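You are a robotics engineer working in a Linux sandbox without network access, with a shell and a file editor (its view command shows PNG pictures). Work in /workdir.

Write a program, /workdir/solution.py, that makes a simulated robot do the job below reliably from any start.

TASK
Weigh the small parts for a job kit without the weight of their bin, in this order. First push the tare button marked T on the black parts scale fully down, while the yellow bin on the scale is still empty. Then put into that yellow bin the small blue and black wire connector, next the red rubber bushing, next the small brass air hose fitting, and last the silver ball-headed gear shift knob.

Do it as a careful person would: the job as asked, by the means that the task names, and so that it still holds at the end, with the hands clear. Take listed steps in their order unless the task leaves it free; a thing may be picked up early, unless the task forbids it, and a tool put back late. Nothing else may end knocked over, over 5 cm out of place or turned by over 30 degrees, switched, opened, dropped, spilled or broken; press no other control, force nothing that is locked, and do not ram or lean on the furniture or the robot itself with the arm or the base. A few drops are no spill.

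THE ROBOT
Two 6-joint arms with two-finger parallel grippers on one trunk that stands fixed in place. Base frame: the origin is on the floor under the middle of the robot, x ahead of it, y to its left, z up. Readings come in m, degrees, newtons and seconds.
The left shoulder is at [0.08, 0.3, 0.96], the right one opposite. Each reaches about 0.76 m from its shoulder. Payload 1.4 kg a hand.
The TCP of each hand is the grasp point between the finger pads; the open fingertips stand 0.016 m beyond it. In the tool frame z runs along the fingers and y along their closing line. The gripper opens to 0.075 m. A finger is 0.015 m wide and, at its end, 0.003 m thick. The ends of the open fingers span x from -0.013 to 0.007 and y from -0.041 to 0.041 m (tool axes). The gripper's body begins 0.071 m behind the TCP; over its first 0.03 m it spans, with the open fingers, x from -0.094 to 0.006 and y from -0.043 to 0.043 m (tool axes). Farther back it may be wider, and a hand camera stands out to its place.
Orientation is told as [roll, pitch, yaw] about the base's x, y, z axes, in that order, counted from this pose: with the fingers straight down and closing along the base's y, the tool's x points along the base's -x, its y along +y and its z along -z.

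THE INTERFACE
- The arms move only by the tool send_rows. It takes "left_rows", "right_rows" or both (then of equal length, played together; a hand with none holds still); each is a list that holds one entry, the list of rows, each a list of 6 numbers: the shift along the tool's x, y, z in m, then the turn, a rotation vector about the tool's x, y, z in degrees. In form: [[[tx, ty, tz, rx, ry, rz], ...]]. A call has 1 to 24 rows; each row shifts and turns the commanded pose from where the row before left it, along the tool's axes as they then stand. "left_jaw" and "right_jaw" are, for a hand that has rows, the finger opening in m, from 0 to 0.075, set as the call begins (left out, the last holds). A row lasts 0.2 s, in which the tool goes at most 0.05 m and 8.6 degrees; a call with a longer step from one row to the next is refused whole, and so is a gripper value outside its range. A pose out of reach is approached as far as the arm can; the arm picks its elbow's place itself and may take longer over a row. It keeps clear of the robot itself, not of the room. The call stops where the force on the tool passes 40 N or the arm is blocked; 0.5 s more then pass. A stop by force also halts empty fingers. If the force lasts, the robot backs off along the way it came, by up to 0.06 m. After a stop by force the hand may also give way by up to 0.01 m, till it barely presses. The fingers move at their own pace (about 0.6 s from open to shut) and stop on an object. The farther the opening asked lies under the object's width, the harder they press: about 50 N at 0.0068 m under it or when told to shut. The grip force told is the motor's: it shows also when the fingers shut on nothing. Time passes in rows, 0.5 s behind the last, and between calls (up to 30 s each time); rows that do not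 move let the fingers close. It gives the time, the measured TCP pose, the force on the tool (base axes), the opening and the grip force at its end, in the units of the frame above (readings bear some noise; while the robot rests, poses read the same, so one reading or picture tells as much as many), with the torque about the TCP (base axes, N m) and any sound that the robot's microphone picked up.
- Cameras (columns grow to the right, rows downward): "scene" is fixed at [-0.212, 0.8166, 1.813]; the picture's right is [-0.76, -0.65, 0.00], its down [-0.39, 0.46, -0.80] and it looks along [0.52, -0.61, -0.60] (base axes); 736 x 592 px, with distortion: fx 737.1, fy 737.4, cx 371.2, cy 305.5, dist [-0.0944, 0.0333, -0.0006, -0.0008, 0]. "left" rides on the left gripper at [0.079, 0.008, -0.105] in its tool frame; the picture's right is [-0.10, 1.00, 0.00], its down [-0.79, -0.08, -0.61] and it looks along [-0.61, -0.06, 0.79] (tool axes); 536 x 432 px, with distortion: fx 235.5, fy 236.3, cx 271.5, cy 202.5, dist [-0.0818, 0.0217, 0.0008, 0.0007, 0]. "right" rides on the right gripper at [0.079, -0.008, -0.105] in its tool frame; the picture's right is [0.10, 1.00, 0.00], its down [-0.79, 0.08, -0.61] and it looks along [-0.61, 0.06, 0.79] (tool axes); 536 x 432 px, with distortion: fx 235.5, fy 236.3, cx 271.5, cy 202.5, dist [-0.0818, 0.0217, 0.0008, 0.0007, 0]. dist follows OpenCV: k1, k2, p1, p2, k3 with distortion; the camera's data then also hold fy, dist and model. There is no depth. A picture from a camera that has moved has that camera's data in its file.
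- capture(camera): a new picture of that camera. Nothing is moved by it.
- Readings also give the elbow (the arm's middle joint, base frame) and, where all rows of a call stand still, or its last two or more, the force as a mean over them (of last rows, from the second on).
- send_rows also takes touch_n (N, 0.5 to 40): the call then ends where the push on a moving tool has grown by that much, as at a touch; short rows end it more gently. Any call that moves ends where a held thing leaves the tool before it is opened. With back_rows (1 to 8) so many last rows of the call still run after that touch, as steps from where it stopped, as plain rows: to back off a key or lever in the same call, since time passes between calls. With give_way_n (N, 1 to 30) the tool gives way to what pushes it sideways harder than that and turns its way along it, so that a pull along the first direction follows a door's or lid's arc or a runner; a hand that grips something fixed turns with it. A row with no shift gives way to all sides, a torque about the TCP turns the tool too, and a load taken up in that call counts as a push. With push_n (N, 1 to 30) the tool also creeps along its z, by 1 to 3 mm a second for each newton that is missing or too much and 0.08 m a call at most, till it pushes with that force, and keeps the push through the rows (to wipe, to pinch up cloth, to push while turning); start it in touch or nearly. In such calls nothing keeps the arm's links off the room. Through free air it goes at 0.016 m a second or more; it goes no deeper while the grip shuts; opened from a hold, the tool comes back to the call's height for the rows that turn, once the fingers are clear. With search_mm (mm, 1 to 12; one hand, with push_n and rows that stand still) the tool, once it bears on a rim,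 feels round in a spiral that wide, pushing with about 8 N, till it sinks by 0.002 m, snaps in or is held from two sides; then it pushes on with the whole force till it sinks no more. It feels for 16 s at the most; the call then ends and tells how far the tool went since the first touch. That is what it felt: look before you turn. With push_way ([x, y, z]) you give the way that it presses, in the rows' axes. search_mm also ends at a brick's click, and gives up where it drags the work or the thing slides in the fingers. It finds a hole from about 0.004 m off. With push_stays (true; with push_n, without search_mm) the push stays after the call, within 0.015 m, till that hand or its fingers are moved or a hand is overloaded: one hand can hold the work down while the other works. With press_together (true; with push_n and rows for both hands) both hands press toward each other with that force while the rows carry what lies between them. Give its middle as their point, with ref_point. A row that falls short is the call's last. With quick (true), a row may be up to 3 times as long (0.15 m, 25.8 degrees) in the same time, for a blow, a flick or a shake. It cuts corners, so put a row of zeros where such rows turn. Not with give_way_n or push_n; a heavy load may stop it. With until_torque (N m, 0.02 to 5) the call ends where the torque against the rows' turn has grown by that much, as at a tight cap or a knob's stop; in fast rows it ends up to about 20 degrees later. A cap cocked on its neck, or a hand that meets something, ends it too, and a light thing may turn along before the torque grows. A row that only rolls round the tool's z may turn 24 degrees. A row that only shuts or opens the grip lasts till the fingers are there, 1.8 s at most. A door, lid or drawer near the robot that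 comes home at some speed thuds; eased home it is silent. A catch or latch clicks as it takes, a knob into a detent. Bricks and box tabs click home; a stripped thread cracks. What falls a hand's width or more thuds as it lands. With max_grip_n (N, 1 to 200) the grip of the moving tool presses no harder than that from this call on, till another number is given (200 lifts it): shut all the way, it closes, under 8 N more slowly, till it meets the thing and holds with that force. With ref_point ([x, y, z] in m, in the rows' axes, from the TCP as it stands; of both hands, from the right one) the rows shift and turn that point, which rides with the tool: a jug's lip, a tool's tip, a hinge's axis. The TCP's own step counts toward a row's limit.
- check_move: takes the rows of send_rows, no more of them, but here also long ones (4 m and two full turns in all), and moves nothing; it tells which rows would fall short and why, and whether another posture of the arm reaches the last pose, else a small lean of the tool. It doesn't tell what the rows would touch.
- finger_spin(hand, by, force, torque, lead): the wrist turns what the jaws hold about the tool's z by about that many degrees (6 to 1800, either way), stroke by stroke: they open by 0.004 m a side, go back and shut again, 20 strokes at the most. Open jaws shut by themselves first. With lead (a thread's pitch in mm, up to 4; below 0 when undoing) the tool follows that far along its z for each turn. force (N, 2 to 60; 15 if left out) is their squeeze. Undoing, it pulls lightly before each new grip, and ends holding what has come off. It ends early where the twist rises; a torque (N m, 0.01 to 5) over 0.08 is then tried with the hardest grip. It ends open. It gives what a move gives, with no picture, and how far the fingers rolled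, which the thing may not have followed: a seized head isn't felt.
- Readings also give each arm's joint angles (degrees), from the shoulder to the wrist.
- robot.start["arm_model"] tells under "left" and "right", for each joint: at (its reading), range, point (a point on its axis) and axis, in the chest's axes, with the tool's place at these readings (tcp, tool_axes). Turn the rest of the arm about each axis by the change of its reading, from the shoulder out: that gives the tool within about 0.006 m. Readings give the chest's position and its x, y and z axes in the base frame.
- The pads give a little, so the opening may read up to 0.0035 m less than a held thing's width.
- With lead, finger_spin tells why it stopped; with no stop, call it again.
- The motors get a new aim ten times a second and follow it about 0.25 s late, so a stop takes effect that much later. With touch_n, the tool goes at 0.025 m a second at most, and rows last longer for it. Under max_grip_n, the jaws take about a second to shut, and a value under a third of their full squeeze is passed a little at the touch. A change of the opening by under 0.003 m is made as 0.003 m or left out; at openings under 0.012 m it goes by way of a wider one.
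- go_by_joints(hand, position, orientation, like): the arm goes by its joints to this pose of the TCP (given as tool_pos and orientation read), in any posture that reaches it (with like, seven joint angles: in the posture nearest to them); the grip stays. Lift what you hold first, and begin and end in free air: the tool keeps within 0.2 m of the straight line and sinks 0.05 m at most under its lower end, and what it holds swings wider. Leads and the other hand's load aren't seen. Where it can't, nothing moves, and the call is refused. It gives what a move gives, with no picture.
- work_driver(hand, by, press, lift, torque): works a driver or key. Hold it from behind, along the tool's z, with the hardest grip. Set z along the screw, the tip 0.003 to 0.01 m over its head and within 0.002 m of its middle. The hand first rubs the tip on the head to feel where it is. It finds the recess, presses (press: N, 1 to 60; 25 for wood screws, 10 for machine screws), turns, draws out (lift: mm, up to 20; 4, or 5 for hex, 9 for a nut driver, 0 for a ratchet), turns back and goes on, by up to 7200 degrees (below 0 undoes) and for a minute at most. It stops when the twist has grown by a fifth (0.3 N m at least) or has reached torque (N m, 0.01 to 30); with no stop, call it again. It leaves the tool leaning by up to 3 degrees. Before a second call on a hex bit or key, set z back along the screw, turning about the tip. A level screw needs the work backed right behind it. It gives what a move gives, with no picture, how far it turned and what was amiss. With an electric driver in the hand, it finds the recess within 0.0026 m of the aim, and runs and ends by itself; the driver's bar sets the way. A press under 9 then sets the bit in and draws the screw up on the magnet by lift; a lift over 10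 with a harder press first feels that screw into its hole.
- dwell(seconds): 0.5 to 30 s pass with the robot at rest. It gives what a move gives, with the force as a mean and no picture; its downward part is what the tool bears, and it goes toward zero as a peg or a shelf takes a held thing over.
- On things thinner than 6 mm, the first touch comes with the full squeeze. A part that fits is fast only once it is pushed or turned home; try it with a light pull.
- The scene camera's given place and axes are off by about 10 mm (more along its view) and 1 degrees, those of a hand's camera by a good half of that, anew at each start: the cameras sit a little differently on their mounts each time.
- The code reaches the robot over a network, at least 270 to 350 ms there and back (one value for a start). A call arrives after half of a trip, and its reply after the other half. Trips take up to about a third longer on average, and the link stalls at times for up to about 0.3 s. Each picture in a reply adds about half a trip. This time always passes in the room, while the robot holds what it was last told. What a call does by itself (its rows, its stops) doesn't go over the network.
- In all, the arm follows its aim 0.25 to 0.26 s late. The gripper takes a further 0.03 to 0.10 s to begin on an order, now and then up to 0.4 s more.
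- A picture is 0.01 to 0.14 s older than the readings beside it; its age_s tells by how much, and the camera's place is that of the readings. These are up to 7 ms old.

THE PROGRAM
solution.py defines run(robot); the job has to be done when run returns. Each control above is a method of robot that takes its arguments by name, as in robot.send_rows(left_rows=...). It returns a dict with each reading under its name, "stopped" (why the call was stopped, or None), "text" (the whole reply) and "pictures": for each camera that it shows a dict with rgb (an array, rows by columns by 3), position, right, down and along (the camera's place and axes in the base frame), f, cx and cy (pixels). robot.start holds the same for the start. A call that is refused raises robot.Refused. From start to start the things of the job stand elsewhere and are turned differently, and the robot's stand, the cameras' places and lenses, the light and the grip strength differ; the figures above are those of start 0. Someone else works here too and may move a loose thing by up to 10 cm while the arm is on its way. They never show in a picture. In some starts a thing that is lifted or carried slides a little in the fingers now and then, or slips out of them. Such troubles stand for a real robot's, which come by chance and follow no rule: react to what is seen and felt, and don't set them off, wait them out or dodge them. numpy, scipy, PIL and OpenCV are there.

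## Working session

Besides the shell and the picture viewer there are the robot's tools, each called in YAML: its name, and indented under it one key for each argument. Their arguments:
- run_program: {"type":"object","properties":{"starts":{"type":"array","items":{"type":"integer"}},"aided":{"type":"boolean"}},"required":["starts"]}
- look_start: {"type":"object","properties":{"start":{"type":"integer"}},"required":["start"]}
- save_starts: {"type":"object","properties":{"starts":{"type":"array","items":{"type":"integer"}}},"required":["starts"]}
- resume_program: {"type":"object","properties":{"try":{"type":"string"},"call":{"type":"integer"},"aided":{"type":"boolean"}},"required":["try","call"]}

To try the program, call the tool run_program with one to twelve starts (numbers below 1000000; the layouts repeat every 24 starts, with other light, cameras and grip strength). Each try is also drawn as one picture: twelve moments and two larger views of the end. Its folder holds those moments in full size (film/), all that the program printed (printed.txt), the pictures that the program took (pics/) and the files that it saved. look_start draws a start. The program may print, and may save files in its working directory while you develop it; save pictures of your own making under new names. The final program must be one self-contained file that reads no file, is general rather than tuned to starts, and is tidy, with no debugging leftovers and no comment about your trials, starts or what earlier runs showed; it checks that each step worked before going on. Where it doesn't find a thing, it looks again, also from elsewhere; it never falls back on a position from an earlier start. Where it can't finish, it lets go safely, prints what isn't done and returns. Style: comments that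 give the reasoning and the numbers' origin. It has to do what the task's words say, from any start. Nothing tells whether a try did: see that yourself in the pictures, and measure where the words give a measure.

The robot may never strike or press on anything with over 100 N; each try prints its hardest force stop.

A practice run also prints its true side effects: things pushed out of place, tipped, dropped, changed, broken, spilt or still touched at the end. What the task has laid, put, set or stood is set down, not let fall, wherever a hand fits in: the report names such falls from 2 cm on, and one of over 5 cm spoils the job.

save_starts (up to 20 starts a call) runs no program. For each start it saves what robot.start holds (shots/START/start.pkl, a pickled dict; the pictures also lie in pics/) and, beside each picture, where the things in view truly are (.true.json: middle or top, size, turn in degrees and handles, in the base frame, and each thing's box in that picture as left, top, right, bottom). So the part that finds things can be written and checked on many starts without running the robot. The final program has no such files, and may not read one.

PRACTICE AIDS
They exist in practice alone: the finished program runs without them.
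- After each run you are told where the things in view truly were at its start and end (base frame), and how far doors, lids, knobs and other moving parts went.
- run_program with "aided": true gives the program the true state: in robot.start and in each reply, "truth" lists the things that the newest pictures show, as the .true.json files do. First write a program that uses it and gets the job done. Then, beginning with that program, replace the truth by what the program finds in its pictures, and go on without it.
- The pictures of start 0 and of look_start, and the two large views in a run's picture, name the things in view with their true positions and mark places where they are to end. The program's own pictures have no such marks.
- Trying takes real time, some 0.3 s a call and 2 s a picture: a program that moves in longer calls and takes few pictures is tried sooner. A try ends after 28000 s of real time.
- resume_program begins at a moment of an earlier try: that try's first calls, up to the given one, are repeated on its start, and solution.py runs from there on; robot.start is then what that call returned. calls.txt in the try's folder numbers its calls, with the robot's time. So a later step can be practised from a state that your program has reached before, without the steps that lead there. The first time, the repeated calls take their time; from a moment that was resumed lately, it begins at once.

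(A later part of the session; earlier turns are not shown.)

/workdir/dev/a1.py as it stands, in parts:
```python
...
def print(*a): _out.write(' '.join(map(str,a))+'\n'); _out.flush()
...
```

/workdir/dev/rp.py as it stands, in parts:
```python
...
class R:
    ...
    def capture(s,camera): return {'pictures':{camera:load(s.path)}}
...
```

View /workdir/pics/x1.png

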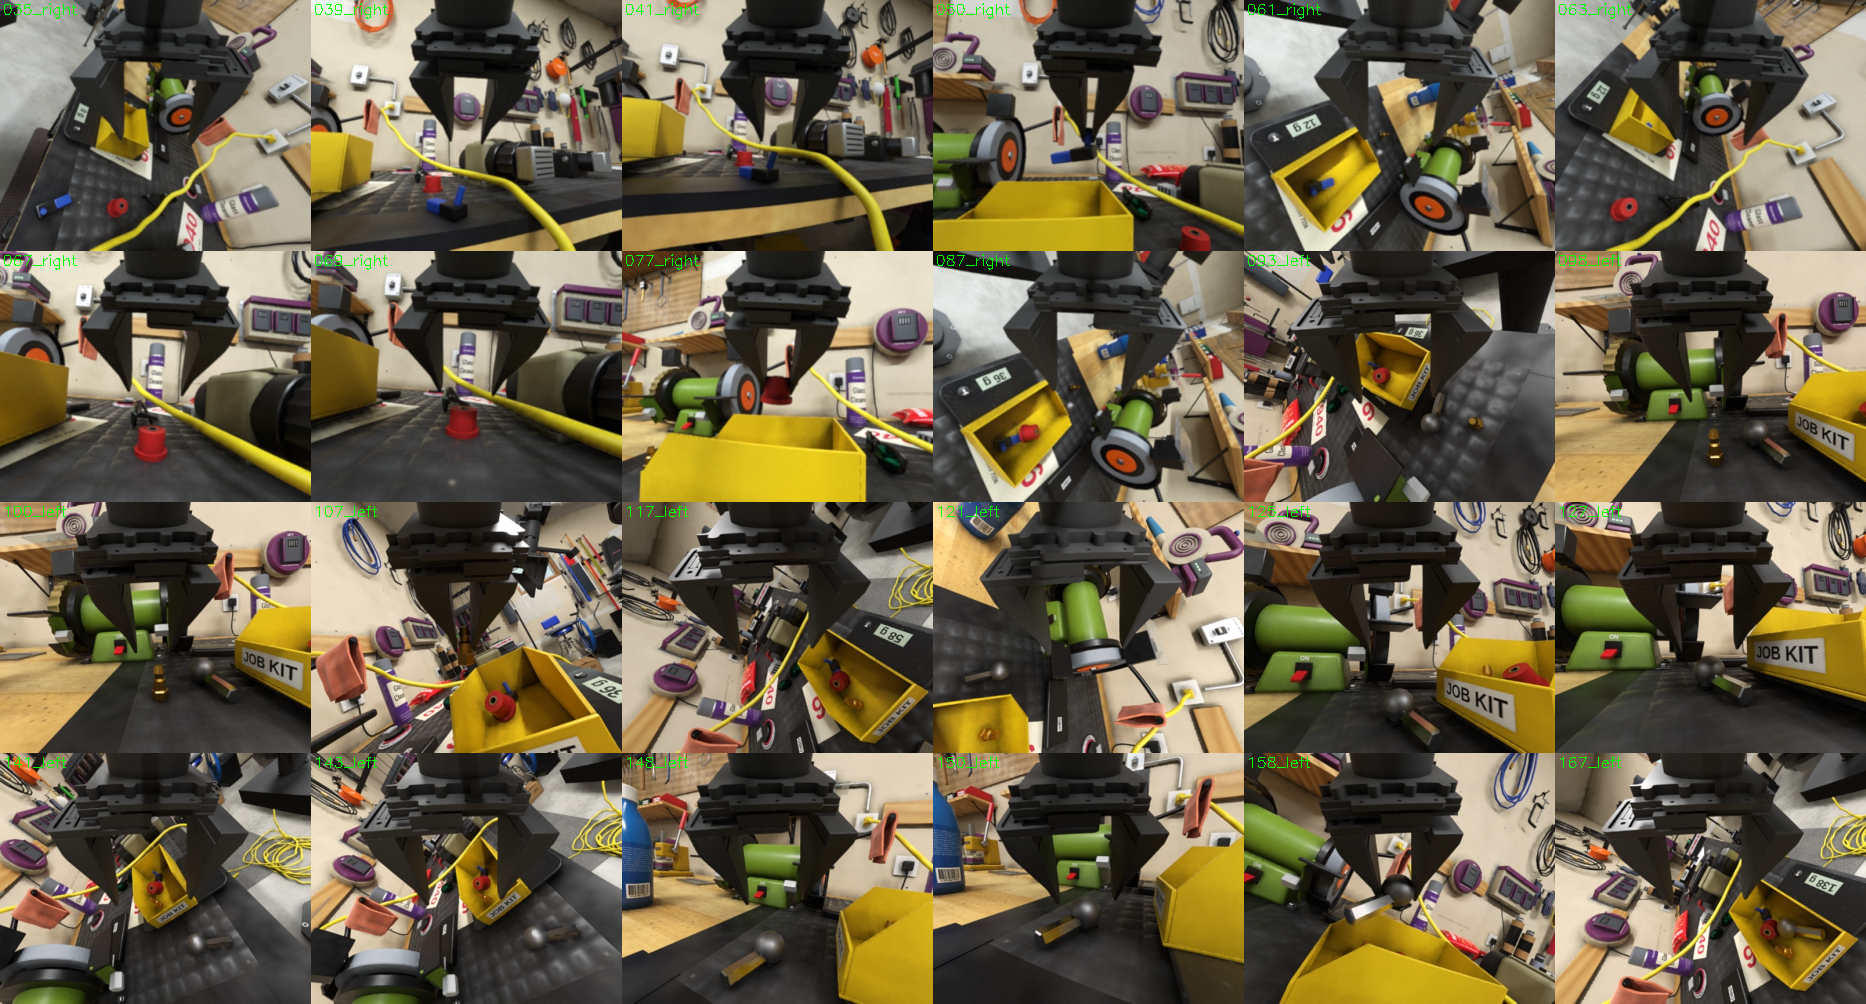

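View /workdir/pics/x2.png

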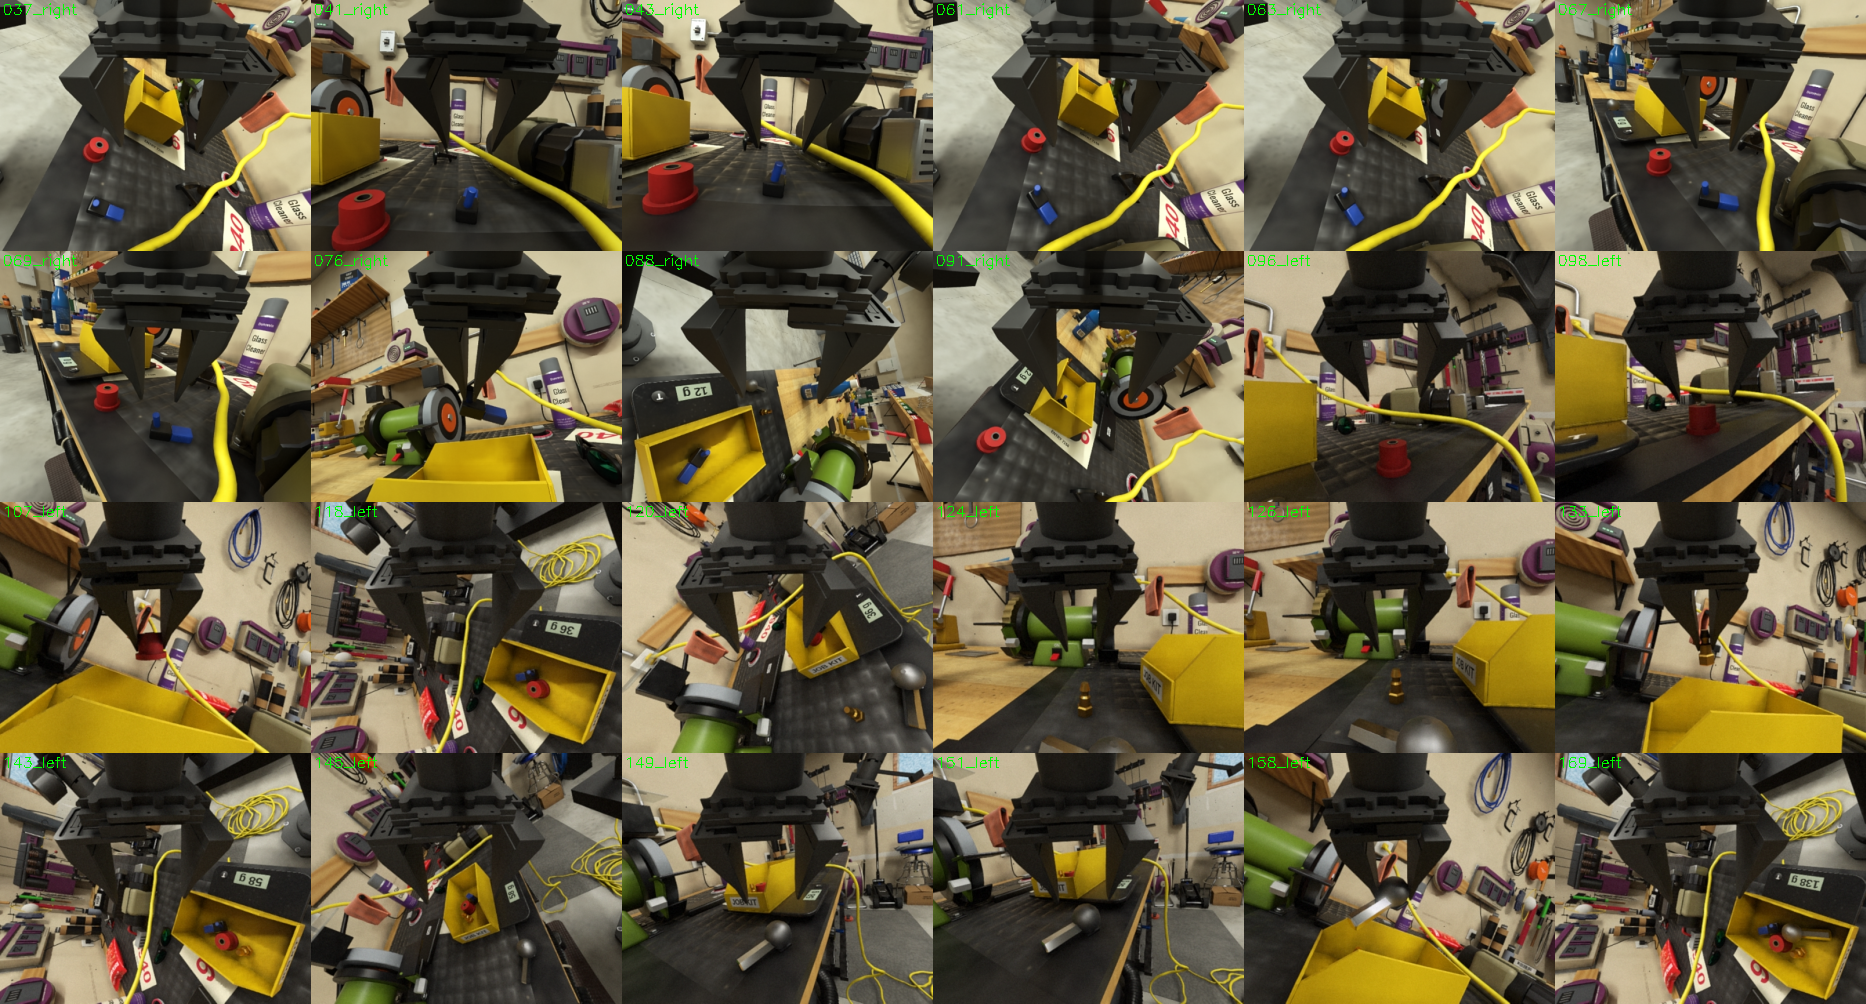

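View /workdir/pics/x3.png

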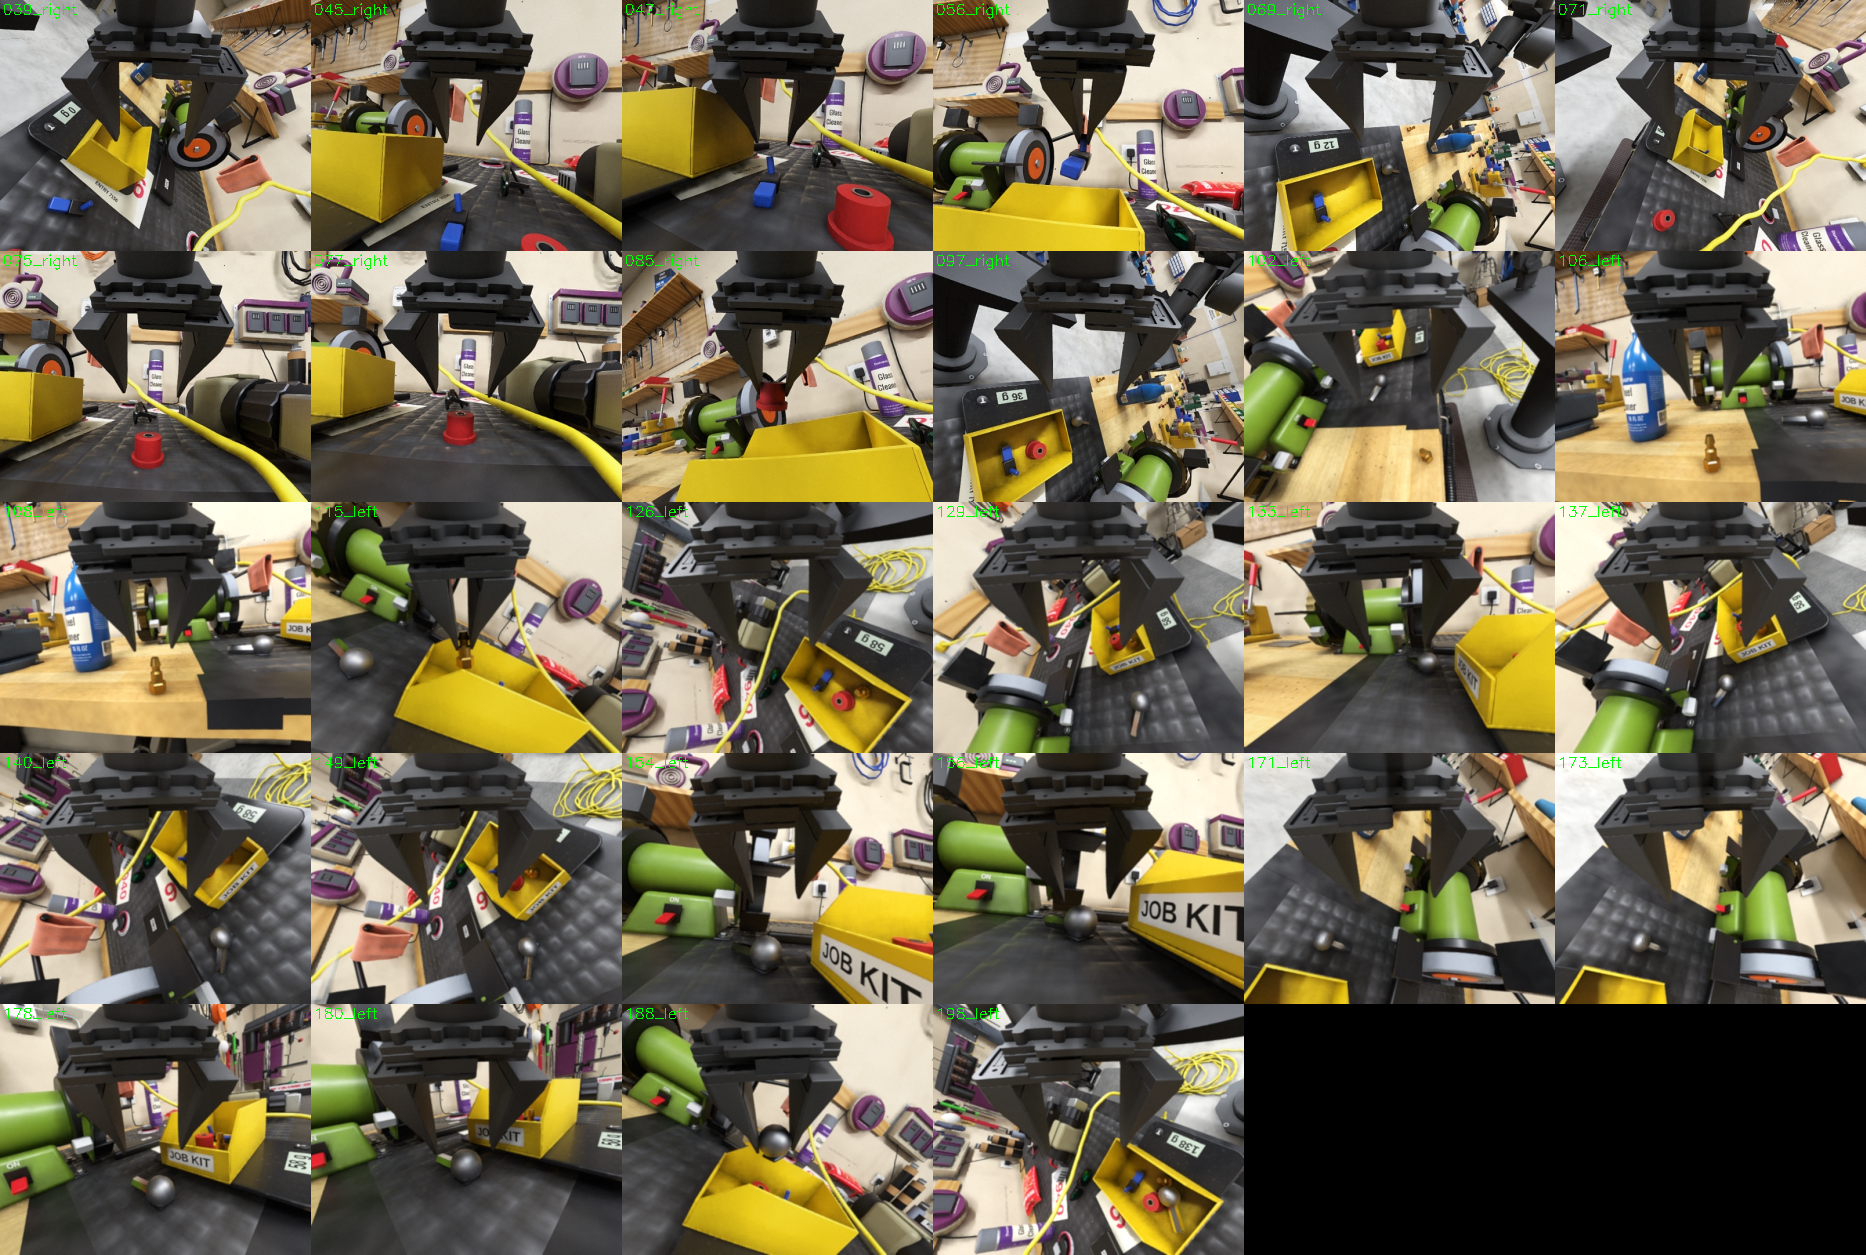

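View /workdir/pics/x4.png

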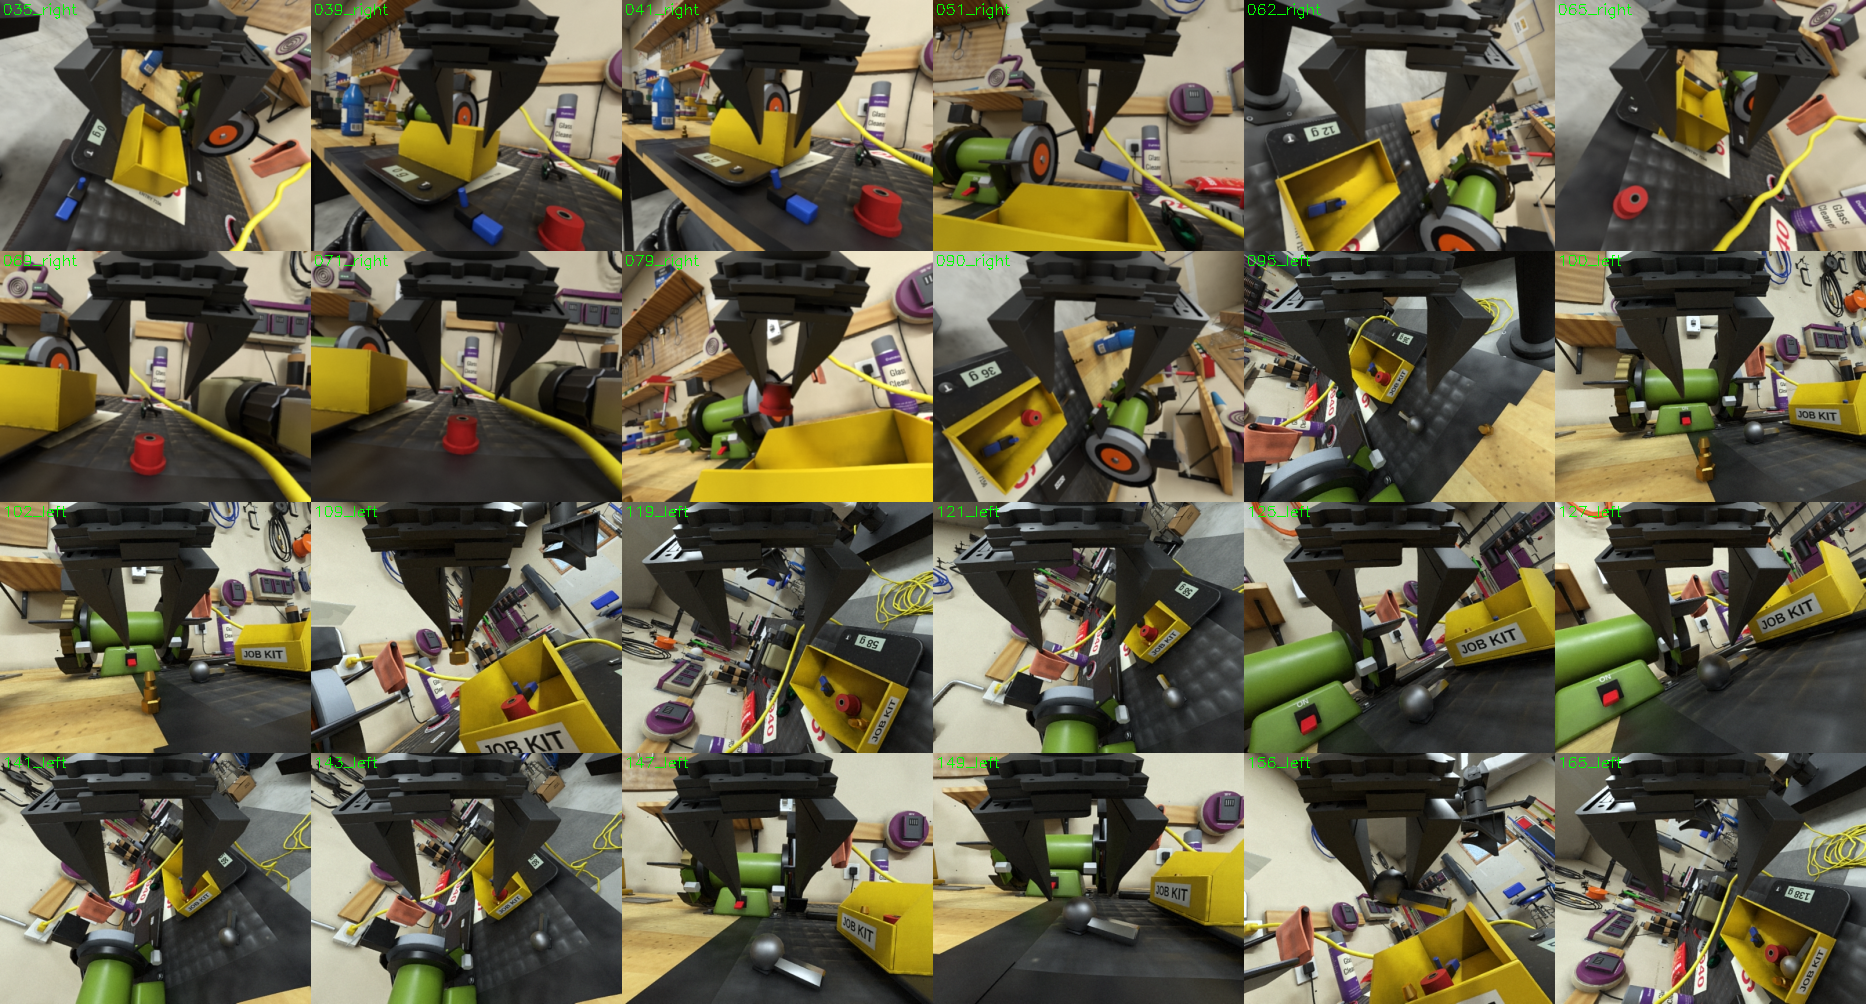

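```bash
cd /workdir && grep -n "^def \|^class \|    def " solution.py | sed -n 95,200p; for s in 120924 124490 614197 71272; do echo == $s; ls runs/049_start$s; done | head -20
```

```text
997:def text_change(first, second):
1017:class Terrain:
1024:    def __init__(self, bin_frame, parts, clear_spots, ledges):
1039:    def without(self, kind, *elsewhere):
1046:    def beyond(self):
1060:    def trespass(self, points):
1069:    def cells(self, points):
1073:    def add(self, points):
1076:    def sunk(self, points, margin):
1087:def hand_points(opening, lens):
1098:class Attitudes:
1107:    def __init__(self, pose_filter, place, headings, tilts, rolls):
1122:    def room(self, index, tcp):
1125:    def points(self, index, tcp, local):
1130:def room_price(room):
1139:def plan_grasps(hand, kind, frame, terrain, failed, shaky_price):
1204:class ReleasePlanner:
1208:    def __init__(self, hand, terrain, width, near=None):
1234:    def best(self, kind, grip, held):
1265:def plan_release(hand, kind, held, terrain, grip):
1275:def plan_transfer(hand, kind, frame, terrain, failed):
1292:def can_slide(hand, tool, shape, slide, terrain):
1302:def plan_slide(hand, kind, frame, terrain, failed):
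1327:def plan_press(hand, button, terrain):
1342:def plan_view(hand, targets, terrain):
1375:class Interrupted(Exception):
1379:class Blocked(Interrupted):
1383:class Hand:
1386:    def __init__(self, robot, side):
1401:    def read(self):
1406:    def true(self):
1410:    def opening(self):
1414:    def lens(self):
1418:    def holding(self):
1421:    def lookout(self, inward):
1428:    def send(self, rows, jaw=None, **options):
1446:    def set_jaws(self, opening, **options):
1449:    def follow(self, path, pace=0.03, jaw=None):
1467:    def snapshot(self):
1479:    def calibrate(self):
1493:    def look(self):
1499:    def outline(self, tool, opening=0.0):
1504:    def drawn_in(self, tool, allowed):
1509:    def raised(self, tool, height):
1514:    def travel(self, goal, terrain, hover=0.0, jaw=None):
1538:    def lower(self, goal, height):
1547:    def rise(self, height):
1550:    def let_go(self, opening):
1559:class GivenUp(Exception):
1589:def apart(kind, first, second):
1593:class Job:
1596:    def __init__(self, robot):
1607:    def terrain(self):
1610:    def nearest_first(self, spot):
1613:    def park(self, hand):
1617:    def move(self, hand, goal, hover=0.0, jaw=None):
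1624:    def get_ready(self):
1629:    def survey(self):
1654:    def look_from(self, hand, goal):
1663:    def view(self, hand, targets):
1668:    def view_scale(self, hand):
1681:    def views(self, *regions):
1691:    def credit(self, kind, sighting):
1708:    def seek(self, kind, pictures, enough=0.0, doubt=DOUBTFUL):
1727:    def search(self, kind, pictures=(), doubt=DOUBTFUL):
1735:    def locate(self, kind):
1751:    def read_panel(self, pictures=()):
1762:    def press(self, hand, depth):
1780:    def tare(self):
1800:    def choose_grasp(self, kind, failed, slide_price):
1813:    def grip(self, hand, kind, grasp, wary):
1839:    def note_ledge(self, hand):
1847:    def slide(self, hand, kind, held, grasp):
1858:    def set_down(self, hand, tool, width, fall=0.0):
1874:    def carry(self, hand, kind, held, grip):
1894:    def trace(self, hand, kind):
1907:    def lies_in_bin(self, kind):
1910:    def put_in(self, kind):
1947:    def withdraw(self):
1955:def run(robot):
== 120924
calls.txt
film
film.png
pics
printed.txt
solution.py
== 124490
calls.txt
film
film.png
pics
printed.txt
solution.py
== 614197
calls.txt
film
film.png
pics
printed.txt
```

```bash
cd /workdir && sed -n 1690,1965p solution.py
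```

```text
    def credit(self, kind, sighting):
        """By how much a sighting is better than sure, given what else is known."""
        spot = out_of(sighting.frame, kind.pivot)
        level = float(support(self.bin_frame, spot))
        if not at_hand(self.bin_frame, spot):
            return -np.inf
        gone = apart(kind, sighting.frame, self.places[kind]) if kind in self.places else np.nan
        # A part that has left the hand may slide or roll some way, but seldom far.
        expected = gone < (0.04 if level == BIN_FLOOR else SAME_PLACE)
        astray = gone > 0.12 and kind not in self.pictures
        taken = any(np.linalg.norm(out_of(frame, other.body) - spot, axis=1).min() < 0.01
                    for other, frame in self.places.items() if other is not kind)
        failures = sum(other is kind and apart(kind, sighting.frame, frame) < SAME_PLACE
                       for other, frame in self.failures)
        return (sighting.match - kind.sure + self.odds[level] + DOUBTFUL * expected
                - 0.15 * astray - 0.2 * taken - 0.08 * failures)

    def seek(self, kind, pictures, enough=0.0, doubt=DOUBTFUL):
        """Go through pictures until one shows the part well enough, and note the
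        best sighting. Tells whether there was any worth noting."""
        best, most = None, -doubt
        for picture in pictures:
            for sighting in find_part(kind, picture, self.bin_frame):
                credit = self.credit(kind, sighting)
                if credit > most:
                    best, most = (sighting.frame, picture), credit
            if most >= enough:
                break
        if best is not None:
            self.places[kind], self.pictures[kind] = best
            if most >= 0:
                spot = out_of(best[0], kind.pivot)
                elsewhere = np.linalg.norm(self.clear_spots - spot, axis=1) > SAME_PLACE
                self.clear_spots = np.r_[self.clear_spots[elsewhere], [spot]]
        return best is not None

    def search(self, kind, pictures=(), doubt=DOUBTFUL):
        """Seek a part in these pictures, where it was last known to be, and everywhere."""
        regions = [out_of(self.bin_frame, targets) for targets in (BIN_TARGETS, BEHIND_TARGETS)]
        if kind in self.places:
            steps = max(0.04, abs(kind.body - kind.pivot).max()) * np.arange(-1, 2)
            regions.insert(0, out_of(self.places[kind], kind.pivot) + grid(steps, steps, [0]))
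        return self.seek(kind, chain(pictures, self.views(*regions)), doubt=doubt)

    def locate(self, kind):
        """Find a part's pose from two pictures, the second one from close by."""
        for _ in range(3):
            frame, picture = self.places.get(kind), self.pictures.get(kind)
            # Failing all else, even a faint likeness is worth a closer look.
            if not (self.search(kind) or self.search(kind, doubt=2 * DOUBTFUL)):
                raise GivenUp(f"the {kind.name} was not found")
            if picture is None or apart(kind, frame, self.places[kind]) > SAME_PLACE:
                continue
            # A picture that cuts the part off would favour a pose that it shows whole.
            if picture.shows(picture.project(out_of(self.places[kind], kind.body))).all():
                self.places[kind] = fit_part(
                    kind, [picture, self.pictures[kind]],
                    out_of(self.places[kind], kind.pivot), self.bin_frame).frame
            return

    def read_panel(self, pictures=()):
        """The scale's button and display, from these pictures or else from new
        ones; None if they cannot be made out."""
        for picture in chain(pictures, self.views(out_of(self.bin_frame, PANEL_TARGETS))):
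            panel = read_scale(picture, self.bin_frame)
            if panel is not None and panel.legible:
                return panel
        return None

    # ---- taring

    def press(self, hand, depth):
        """Aim the shut fingertips at a point so deep below the top of the button."""
        planned = button = self.panel.button
        tool = plan_press(hand, button, self.terrain())
        if tool is None:
            raise Interrupted("the button is out of reach")
        self.move(hand, hand.filter.to_read(tool), 0.06, jaw=0.0)
        for height in (0.035, 0.015):
            picture = hand.look()
            panel = read_scale(picture, self.bin_frame)
            if panel is not None:
                tool, button = shifted(tool, panel.button - button), panel.button
            if np.linalg.norm(button - planned) > SAME_PLACE or picture.lacks_bin:
                raise Interrupted("the button is no longer where it was seen")
            hand.lower(tool, height)
        hand.lower(tool, 0.006)
        hand.follow([shifted(hand.command, -(0.006 + depth) * UP)], 0.004)

    def tare(self):
        """Push T down to its stop, until the display shows zero."""
        self.panel = self.read_panel()
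        # The arm yields 1 mm for each 0.45 N, so aiming 18 mm below the button
        # presses with some 8 N; its stroke is only 2 mm.
        for rank, depth in [(0, 0.018), (0, 0.03), (1, 0.03), (0, 0.05)]:
            if self.panel is None:
                raise GivenUp("the scale's display and T button were not found")
            hand = self.nearest_first(self.panel.button)[rank]
            with suppress(Interrupted):
                self.press(hand, depth)
            hand.rise(0.05 + depth)
            picture = hand.look()
            self.panel = self.read_panel(self.view_scale(hand) if picture.lacks_bin else [picture])
            if self.panel is not None and self.panel.text_width < ZERO_WIDTH:
                return
        raise GivenUp("the display does not go to zero")

    # ---- moving a part

    def choose_grasp(self, kind, failed, slide_price):
        """The hand and the grasp for a part, or two Nones. A slide and the farther
        hand are thought of only while there is no good way; a good one costs 3 to 7."""
        frame, plans = self.places[kind], []
        for hand, (plan, extra) in product(self.nearest_first(frame[:3, 3]),
                                           [(plan_transfer, 0), (plan_slide, slide_price)]):
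            grasp = plan(hand, kind, frame, self.terrain(), failed)
            if grasp is not None:
                plans.append((grasp.price + extra, hand, grasp))
                if grasp.price < 7.5:
                    break
        return min(plans, key=lambda plan: plan[0])[1:] if plans else (None, None)

    def grip(self, hand, kind, grasp, wary):
        """Close the jaws on a part, and tell its pose in the tool frame. The hand's
        slanting view on the way may be poor, so it calls the grasp off only if wary."""
        planned = frame = self.places[kind]
        tool = grasp.tool
        self.move(hand, hand.filter.to_read(tool), 0.06, jaw=grasp.opening)
        for height in (0.06, 0.025):
            hand.lower(tool, height)
            picture, spot = hand.look(), out_of(frame, kind.pivot)
            if (picture.shows(picture.project(spot[None]))[0]
                    and not behind_bin(self.bin_frame, picture.frame[:3, 3], spot)):
                match, seen = aim_at(kind, picture, frame, self.bin_frame)
                if match > kind.sure - 0.3 and apart(kind, seen, planned) < 0.01:
                    frame, tool = seen, shifted(grasp.tool, seen[:3, 3] - planned[:3, 3])
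                elif wary:
                    raise Interrupted("the part is no longer where it was seen")
        for height in (0.008, 0):
            hand.lower(tool, height)
        hand.set_jaws(0, max_grip_n=GRIP_FORCE)
        if hand.opening < THINNEST_HOLD:
            self.failures.append((kind, frame))
            raise Interrupted("the jaws shut on nothing")
        held = np.linalg.inv(hand.true) @ frame
        hand.cargo, hand.last_held_at = out_of(held, kind.body), hand.true
        return held

    def note_ledge(self, hand):
        """If the hand has been stopped farther out than the bin, something overhangs
        there; how far is not known, so the next try stays 18 mm short of this one."""
        x, y, z = hand.outline(hand.read).T
        front = np.where(z > UNDER_LEDGE, x, 0).argmax()
        if x[front] - 0.018 > out_of(self.bin_frame, BIN_CORNERS)[:, 0].max():
            self.ledges.append((x[front] - 0.018, y[front]))

    def slide(self, hand, kind, held, grasp):
        """Move a gripped part barely off the bench, so that it cannot fall."""
        taken_at = hand.true
        with suppress(Interrupted):
            for share, height in [(0.3, 0.004), (0.6, 0.004), (0.9, 0.002), (1, 0), (1, 0)]:
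                hand.lower(nudged(taken_at, share * grasp.slide), height)
        level_part = twist_between(taken_at, hand.last_held_at) * [1, 1, 0, 0, 0, 1]
        self.places[kind] = nudged(taken_at, level_part) @ held
        del self.pictures[kind]
        hand.let_go(grasp.opening)

    def set_down(self, hand, tool, width, fall=0.0):
        """Carry the held part to a true pose of the tool, from which it has so far
        left to fall, and let go there."""
        hand.rise(0.04)
        height = self.move(hand, hand.filter.to_read(tool), 0.04)
        if hand.look().lacks_bin and in_bin(self.bin_frame, tool[:3, 3]):
            raise Interrupted("the bin is no longer where it was seen")
        # Coming to rest a little early is no harm: the part then lies on another.
        with suppress(Interrupted):
            for share in (0.8, 0.5, 0.2, 0):
                hand.lower(tool, share * height)
        short = (hand.true - tool)[:3, 3]
        if not hand.holding or np.linalg.norm(short) > 0.02 or fall + short[2] > GREATEST_FALL:
            raise Interrupted("the part has not arrived")
        hand.let_go(width + LET_GO)

    def carry(self, hand, kind, held, grip):
        """Take a gripped part to the bin, or failing that back, and note where it
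        should now lie. Tells from what height it slipped out, else 0."""
        taken_at, width = hand.true, max(grip.width, hand.opening)
        del self.places[kind], self.pictures[kind]
        release = plan_release(hand, kind, held, self.terrain(), grip._replace(width=width))
        if release is not None:
            with suppress(Interrupted):
                self.set_down(hand, release.tool, width, release.fall)
                self.places[kind] = shifted(release.tool @ held, -release.fall * UP)
                return 0.0
        if hand.holding:
            with suppress(Interrupted):
                self.set_down(hand, taken_at, width)
        x, y, z = spot = out_of(hand.last_held_at @ held, kind.pivot)
        level = support(self.bin_frame, spot)
        self.places[kind] = resting(kind, kind.rests[0], x, y, 0, level)
        hand.let_go(hand.opening + LET_GO * hand.holding)
        return z - level - kind.low_middle

    def trace(self, hand, kind):
        """Find where a part has ended, with the scale as a witness. Gives the panel."""
        pictures = self.view_scale(hand)
        panel = self.read_panel(pictures)
        self.odds = ANYWHERE
        if panel is not None and self.panel is not None:
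            changed = text_change(self.panel, panel) > NEW_READING
            self.odds = ON_THE_SCALE if changed else OFF_THE_SCALE
        # A part that weighs but does not show lies under the others.
        if not self.search(kind, pictures) and self.odds is not ON_THE_SCALE:
            raise GivenUp(f"the {kind.name} has been lost")
        return panel

    def lies_in_bin(self, kind):
        return kind in self.places and in_bin(self.bin_frame, out_of(self.places[kind], kind.pivot))

    def put_in(self, kind):
        """Set a part down in the bin, and see that it lies there. One that has
        fallen in is taken up again and set down, if the hand can get at it."""
        self.odds, failed, fall, panel = NOT_YET_MOVED, [], 0.0, None
        slide_price = 2  # for the extra handling; doubled each time, so that it ends
        for _ in range(10):
            self.locate(kind)
            hand, grasp = self.choose_grasp(kind, failed, slide_price)
            if self.lies_in_bin(kind) and (grasp is None or len(failed) > 1):
                break
            if grasp is None:
                # What no hand can get at may well be something else.
                self.failures += 2 * [(kind, self.places[kind])]
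                continue
            try:
                held = self.grip(hand, kind, grasp, wary=len(failed) % 2 == 0)
            except Interrupted as trouble:
                failed.append(grasp)
                if isinstance(trouble, Blocked):
                    self.note_ledge(hand)
                hand.let_go(grasp.opening)
                continue
            if grasp.slide is not None:
                self.slide(hand, kind, held, grasp)
                slide_price *= 2
                continue
            fall = self.carry(hand, kind, held, grasp.grip)
            panel = self.trace(hand, kind)
            if self.lies_in_bin(kind) and (fall < HARMLESS_FALL or kind not in self.pictures):
                break
            failed = failed + [grasp] if fall < HARMLESS_FALL else []
        if not self.lies_in_bin(kind):
            raise GivenUp(f"the {kind.name} could not be gripped and carried")
        if fall >= HARMLESS_FALL:
            print(f"The {kind.name} slipped and fell into the bin; it was not set down again.")
        self.panel = panel

    def withdraw(self):
        """Leave both hands open and clear of everything."""
        for hand in self.hands:
            if hand.filter is not None:
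                with suppress(Interrupted):
                    self.park(hand)


def run(robot):
    job = Job(robot)
    steps = [("finding the bin", job.get_ready), ("taring the scale", job.tare)]
    steps += [(f"putting the {kind.name} in", partial(job.put_in, kind)) for kind in JOB_ORDER]
    try:
        while steps:
            steps[0][1]()
            del steps[0]
    except (GivenUp, Interrupted) as reason:
        print(f"Stopped, because {reason}. Not done: {', '.join(name for name, _ in steps)}.")
    job.withdraw()
```

```bash
cd /workdir && python3 - <<'E'
import glob,os
for s in (120924,124490,614197,71272):
    L=[l.split() for l in open(f'runs/049_start{s}/calls.txt') if l.strip()]
    P=[os.path.basename(p)[:-4] for p in sorted(glob.glob(f'runs/049_start{s}/pics/*.png')) if not os.path.basename(p).startswith('000')]
    out=[];k=0;t0=0
    for l in L:
        t=float(l[1])
        if l[3]=='capture': out.append(f'[{P[k]}]\n'); k+=1
        else: out.append(f'{t-t0:.1f}')
        t0=t
    txt=' '.join(out).split('\n')
    print('==',s)
    for line in txt[10:]:
        if len(line.split())>5: print(line)
E
sed -n 1536,1557p solution.py; md5sum solution.py runs/049_start120924/solution.py
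```

```text
== 120924
 1.5 1.1 2.0 7.4 5.4 [050_right]
 1.7 1.6 1.7 1.3 1.3 1.6 3.0 5.7 [061_right]
 1.8 1.0 2.1 7.1 3.8 [077_right]
 1.5 1.5 1.4 1.3 1.3 1.7 3.2 5.4 [087_right]
 2.0 1.1 1.7 5.4 4.4 [107_left]
 1.9 1.6 1.5 1.4 1.3 1.8 2.7 2.6 [117_left]
 1.8 1.0 1.9 1.7 1.5 1.5 1.0 1.1 1.6 1.6 2.1 3.5 [141_left]
 1.6 1.2 1.8 5.5 1.6 2.5 [158_left]
 1.5 1.7 1.4 1.5 1.2 1.7 2.4 5.6 [167_left]
== 124490
 2.0 1.0 2.1 1.3 1.2 1.5 1.3 1.1 1.2 1.6 2.1 5.6 1.1 [061_right]
 1.7 1.1 2.0 4.2 3.8 [076_right]
 1.6 1.5 1.6 1.2 1.1 1.6 2.7 5.6 1.1 [088_right]
 1.5 1.3 2.6 5.7 2.2 2.9 [107_left]
 1.7 1.4 1.5 1.4 1.3 1.7 3.4 5.6 1.3 [118_left]
 1.9 1.0 2.3 7.2 3.8 [133_left]
 1.8 1.4 1.5 1.2 1.7 1.7 2.9 5.6 [143_left]
 2.0 1.4 2.2 5.7 4.3 [158_left]
 1.4 1.7 1.5 1.2 1.3 1.7 2.6 5.6 1.3 [169_left]
== 614197
 1.5 1.0 2.1 5.8 2.2 2.8 [056_right]
 1.5 1.7 1.4 1.2 1.2 1.6 2.7 5.7 1.0 [069_right]
 1.7 1.0 2.4 5.5 5.1 [085_right]
 1.6 1.4 1.5 1.2 1.2 1.7 3.1 5.6 1.2 [097_right]
 1.6 1.1 2.0 6.4 5.0 [115_left]
 1.5 1.2 1.2 1.3 1.2 1.6 3.0 5.6 1.2 [126_left]
 23.5 5.1 1.6 1.1 1.6 2.0 4.6 [149_left]
 1.5 1.0 1.5 1.4 1.8 1.4 1.0 1.0 2.1 1.6 2.4 5.6 1.4 [171_left]
 1.5 1.0 2.2 6.3 1.6 3.4 [188_left]
 1.2 1.6 1.6 1.2 1.4 1.7 2.8 5.7 1.2 [198_left]
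== 71272
 1.9 1.3 2.0 5.9 2.3 3.6 [051_right]
 1.6 1.6 1.5 1.4 1.7 1.6 3.0 5.8 [062_right]
 1.7 1.1 2.3 5.4 5.7 [079_right]
 1.7 1.5 1.6 1.7 2.0 1.7 3.0 5.5 [090_right]
 1.8 1.3 2.2 4.2 3.8 [109_left]
 1.5 1.4 1.5 1.3 1.0 1.6 2.8 3.2 [119_left]
 1.9 1.2 2.1 2.3 1.4 1.5 1.1 1.0 1.2 1.6 2.0 3.0 [141_left]
 1.6 1.1 2.1 4.0 5.0 [156_left]
 1.6 1.4 1.5 1.2 1.3 1.6 2.5 3.3 [165_left]
        return heights[-1]

    def lower(self, goal, height):
        """Come down to a height above a true pose. The soft joints trail their
        command by up to a centimetre, but steadily while the way stays the same,
        so the present lag is added."""
        lag = np.clip(twist_between(self.read, self.command), -MOST_LAG, MOST_LAG)
        self.follow([nudged(self.raised(self.filter.to_read(goal), height), lag)], 0.01)
        if self.read[2, 3] - self.command[2, 3] > RESTING_LAG:
            raise Blocked("the hand has come to rest on something")

    def rise(self, height):
        self.follow([self.raised(self.command, height)], 0.015)

    def let_go(self, opening):
        """Open the jaws so far and rise clear of what they held."""
        self.cargo = self.cargo[:0]
        self.set_jaws(opening)
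        with suppress(Interrupted):
            self.rise(0.05)

# -------------------------------------------------------------------- the job
9d4b945d6d6e9349240b8e5500d5aef6  solution.py
9d4b945d6d6e9349240b8e5500d5aef6  runs/049_start120924/solution.py
```

```bash
cd /workdir && sed -n 112,132p runs/049_start614197/calls.txt; sed -n 1426,1466p solution.py; cp solution.py /tmp/pure.py; cat > solution.py <<'E'
import cv2
def run(robot):
    s = robot.start
    print(s.get("stopped")); print(s["text"][:1500])
    for cam in ("scene", "left"):
        robot.capture(camera=cam)
E
```

```text
112 281.6 s send_rows
113 281.9 s capture
114 305.4 s send_rows
115 310.5 s send_rows
116 312.1 s send_rows
117 313.2 s send_rows
118 314.8 s send_rows
119 316.8 s send_rows
120 321.4 s send_rows
121 321.7 s capture
122 348.9 s send_rows
123 350.3 s send_rows
124 350.7 s capture
125 352.6 s send_rows
126 352.9 s capture
127 354.4 s send_rows
128 355.4 s send_rows
129 356.9 s send_rows
130 358.3 s send_rows
131 360.1 s send_rows
132 361.5 s send_rows
        return pose(hand_axes(bearing, 33, 0), [*place[:2], BENCH + 0.2])

    def send(self, rows, jaw=None, **options):
        if jaw is not None:
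            options[self.side + "_jaw"] = float(np.clip(jaw, 0, FULLY_OPEN))
        try:
            self.reply = self.robot.send_rows(**{self.side + "_rows": [rows]}, **options)
        except self.robot.Refused as refusal:
            self.command = self.read
            raise Interrupted(refusal) from refusal
        trouble = self.reply["stopped"] or ""
        if self.holding:
            self.last_held_at = self.true
            # The robot tells of a loss before the jaws have had time to close.
            if self.opening < THINNEST_HOLD or "left the tool" in trouble:
                self.cargo, trouble = self.cargo[:0], "the part has slipped out"
        if trouble:
            self.command = self.read
            raise Interrupted(trouble)

    def set_jaws(self, opening, **options):
        self.send([[0.0] * 6], opening, **options)

    def follow(self, path, pace=0.03, jaw=None):
        """Command the poses one after the other; pace is in metres per row."""
        rows = []
        for goal in path:
            twist = twist_between(self.command, goal)
            # The hand sways when a nearly straight elbow moves briskly, so a row
            # changes its bend by a twelfth at most.
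            bends = [max(self.chain.angles(tool)[2], 8) for tool in (self.command, goal)]
            count = 1 + int(max(np.linalg.norm(twist[:3]) / pace, 12 * np.ptp(np.log(bends)),
                                np.degrees(np.linalg.norm(twist[3:])) / 7))
            for _ in range(count):
                to_tool = self.command[:3, :3].T / count
                rows.append([*(to_tool @ twist[:3]).tolist(),
                             *np.degrees(to_tool @ twist[3:]).tolist()])
                self.command = nudged(self.command, twist / count)
        for first in range(0, len(rows), 24):
            self.send(rows[first:first + 24], jaw)
```

resume_program:
  try: "049_start614197"
  call: 117

```text
start 614197: the program ran to its end; ended at 314 s after 2 calls; force stops 0; side effects: none; picture: runs/050_start614197/film.png
truly, at the start (base frame, m): parts scale tare button middle [0.494, -0.015, 0.949], slid to -0.0 (shut 0.0, open 0.002); wire connector middle [0.586, -0.102, 0.947], turned 12.0 degrees; parts bin middle [0.598, 0.04, 0.986], turned 180.0 degrees; sway bar bushing middle [0.562, -0.175, 0.943], turned -119.0 degrees; air fitting middle [0.479, 0.372, 0.949], turned -74.0 degrees; shift knob middle [0.6, 0.218, 0.947], turned 64.0 degrees; onboard air compressor middle [0.67, -0.312, 0.984], turned -170.0 degrees; wheel cleaner bottle middle [0.577, 0.513, 1.042], turned -120.0 degrees; parts scale middle [0.58, 0.04, 0.939], turned -90.0 degrees; shop vacuum switch middle [0.582, 0.025, 0.677], turned to -0.0 degrees (shut 0.0, open 50.0); vacuum floor nozzle middle [0.694, 0.218, 0.673], turned -90.0 degrees
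truly, at the end (base frame, m): parts scale tare button middle [0.494, -0.015, 0.949], slid to -0.0 (shut 0.0, open 0.002); wire connector middle [0.61, 0.005, 0.968], turned -2.0 degrees; parts bin middle [0.598, 0.04, 0.985], turned 180.0 degrees; sway bar bushing middle [0.615, 0.058, 0.964], turned -96.0 degrees; air fitting middle [0.579, 0.076, 0.97], turned -88.0 degrees; shift knob middle [0.693, 0.179, 0.947], turned 41.0 degrees; parts scale middle [0.58, 0.04, 0.939], turned -90.0 degrees; bench grinder stone middle [0.845, 0.18, 1.045], turned to 0.0 degrees (shut 0.0, open 360.0); race number card middle [0.653, 0.008, 0.93], its own corners [[0.539, -0.044, 0.931], [0.735, -0.086, 0.93], [0.766, 0.06, 0.93], [0.571, 0.103, 0.93]], 100% lying open; code reader middle [0.804, 0.074, 0.94], turned -100.0 degrees; bench grinder switch middle [0.759, 0.315, 0.961], turned to -0.0 degrees (shut 0.0, open 50.0); microfiber rag middle [0.882, 0.035, 1.134], its own corners [[0.929, 0.043, 1.085], [0.835, 0.04, 1.089], [0.84, 0.032, 1.077], [0.933, 0.034, 1.08]], 15% lying open; onboard air compressor middle [0.67, -0.312, 0.984], turned -170.0 degrees; sunglasses middle [0.745, -0.16, 0.95], turned -180.0 degrees; bench grinder wire wheel middle [0.845, 0.45, 1.045], turned to 0.0 degrees (shut 0.0, open 360.0); wheel cleaner bottle middle [0.577, 0.513, 1.042], turned -120.0 degrees
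truly, parts that move: parts scale tare button slides from 0 (shut) to 2 (open) mm: -0 at the start, -0 to 2 on the way, -0 at the end; shop vacuum switch turns from 0 (shut) to 50 (open) degrees: -0 at the start, -0 to -0 on the way, -0 at the end; bench grinder switch turns from 0 (shut) to 50 (open) degrees: -0 at the start, -0 to -0 on the way, -0 at the end; bench grinder stone turns from 0 (shut) to 360 (open) degrees: 0 at the start, 0 to 0 on the way, 0 at the end; bench grinder wire wheel turns from 0 (shut) to 360 (open) degrees: 0 at the start, 0 to 0 on the way, 0 at the end; bench vise jaw slides from 0 (shut) to 90 (open) mm: 30 at the start, 30 to 30 on the way, 30 at the end; bench vise screw handle turns from -1800 (shut) to 3600 (open) degrees: -0 at the start, -0 to -0 on the way, -0 at the end
None
clock: 313.2
left_tool_pos: [0.6679, 0.1644, 1.0401]
left_orientation: [-0.8, -61.0, -10.3]
left_ft_force: [-3.1, -1.0, 8.0]
left_mean force: [-2.67, -0.71, 8.17]
left_wrist_torque: [0.19, -0.06, 0.2]
left_width: 0.0449
left_finger_force: 0.2
left_joint angles: [12.9, 38.2, 0.0, 59.2, 21.6, 91.4, 1.2]
left_elbow: [0.2389, 0.2591, 1.1669]
right_tool_pos: [0.4209, -0.2998, 1.1299]
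right_orientation: [0.2, -32.9, 0.1]
right_ft_force: [1.0, -1.3, 0.3]
right_mean force: [0.65, -0.27, 0.17]
right_wrist_torque: [-0.01, -0.02, 0.03]
right_width: 0.0747
right_finger_force: 0.0
right_joint angles: [-0.1, 7.2, 0.0, 64.6, 75.3, 89.6, -0.2]
right_elbow: [0.1131, -0.3001, 1.222]
left joints allow a turn about the tool's z of: [120.0, -110.0]
chest position: [-0.0004, -0.0, 0.9601]
chest axes: [[1.0, 0.0, 0.0004], [0.0, 1.0, 0.0], [-0.0004, 0.0, 1.0]]
```

```bash
cd /workdir && cp /tmp/pure.py solution.py && md5sum solution.py && ls runs/050_start614197/pics && python3 - <<'E'
import cv2,glob,numpy as np
P=sorted(glob.glob('/workdir/runs/050_start614197/pics/*.png'))
a=cv2.imread([p for p in P if 'scene' in p][-1]); b=cv2.imread([p for p in P if 'left' in p][-1])[::-1,::-1]
a=cv2.resize(a,None,fx=1.5,fy=1.5); b=cv2.resize(b,(int(536*888/432),888))
cv2.imwrite('/workdir/pics/a.png',np.hstack([a,b]))
E
```

```text
9d4b945d6d6e9349240b8e5500d5aef6  solution.py
147_scene.json
147_scene.png
148_left.json
148_left.png
```

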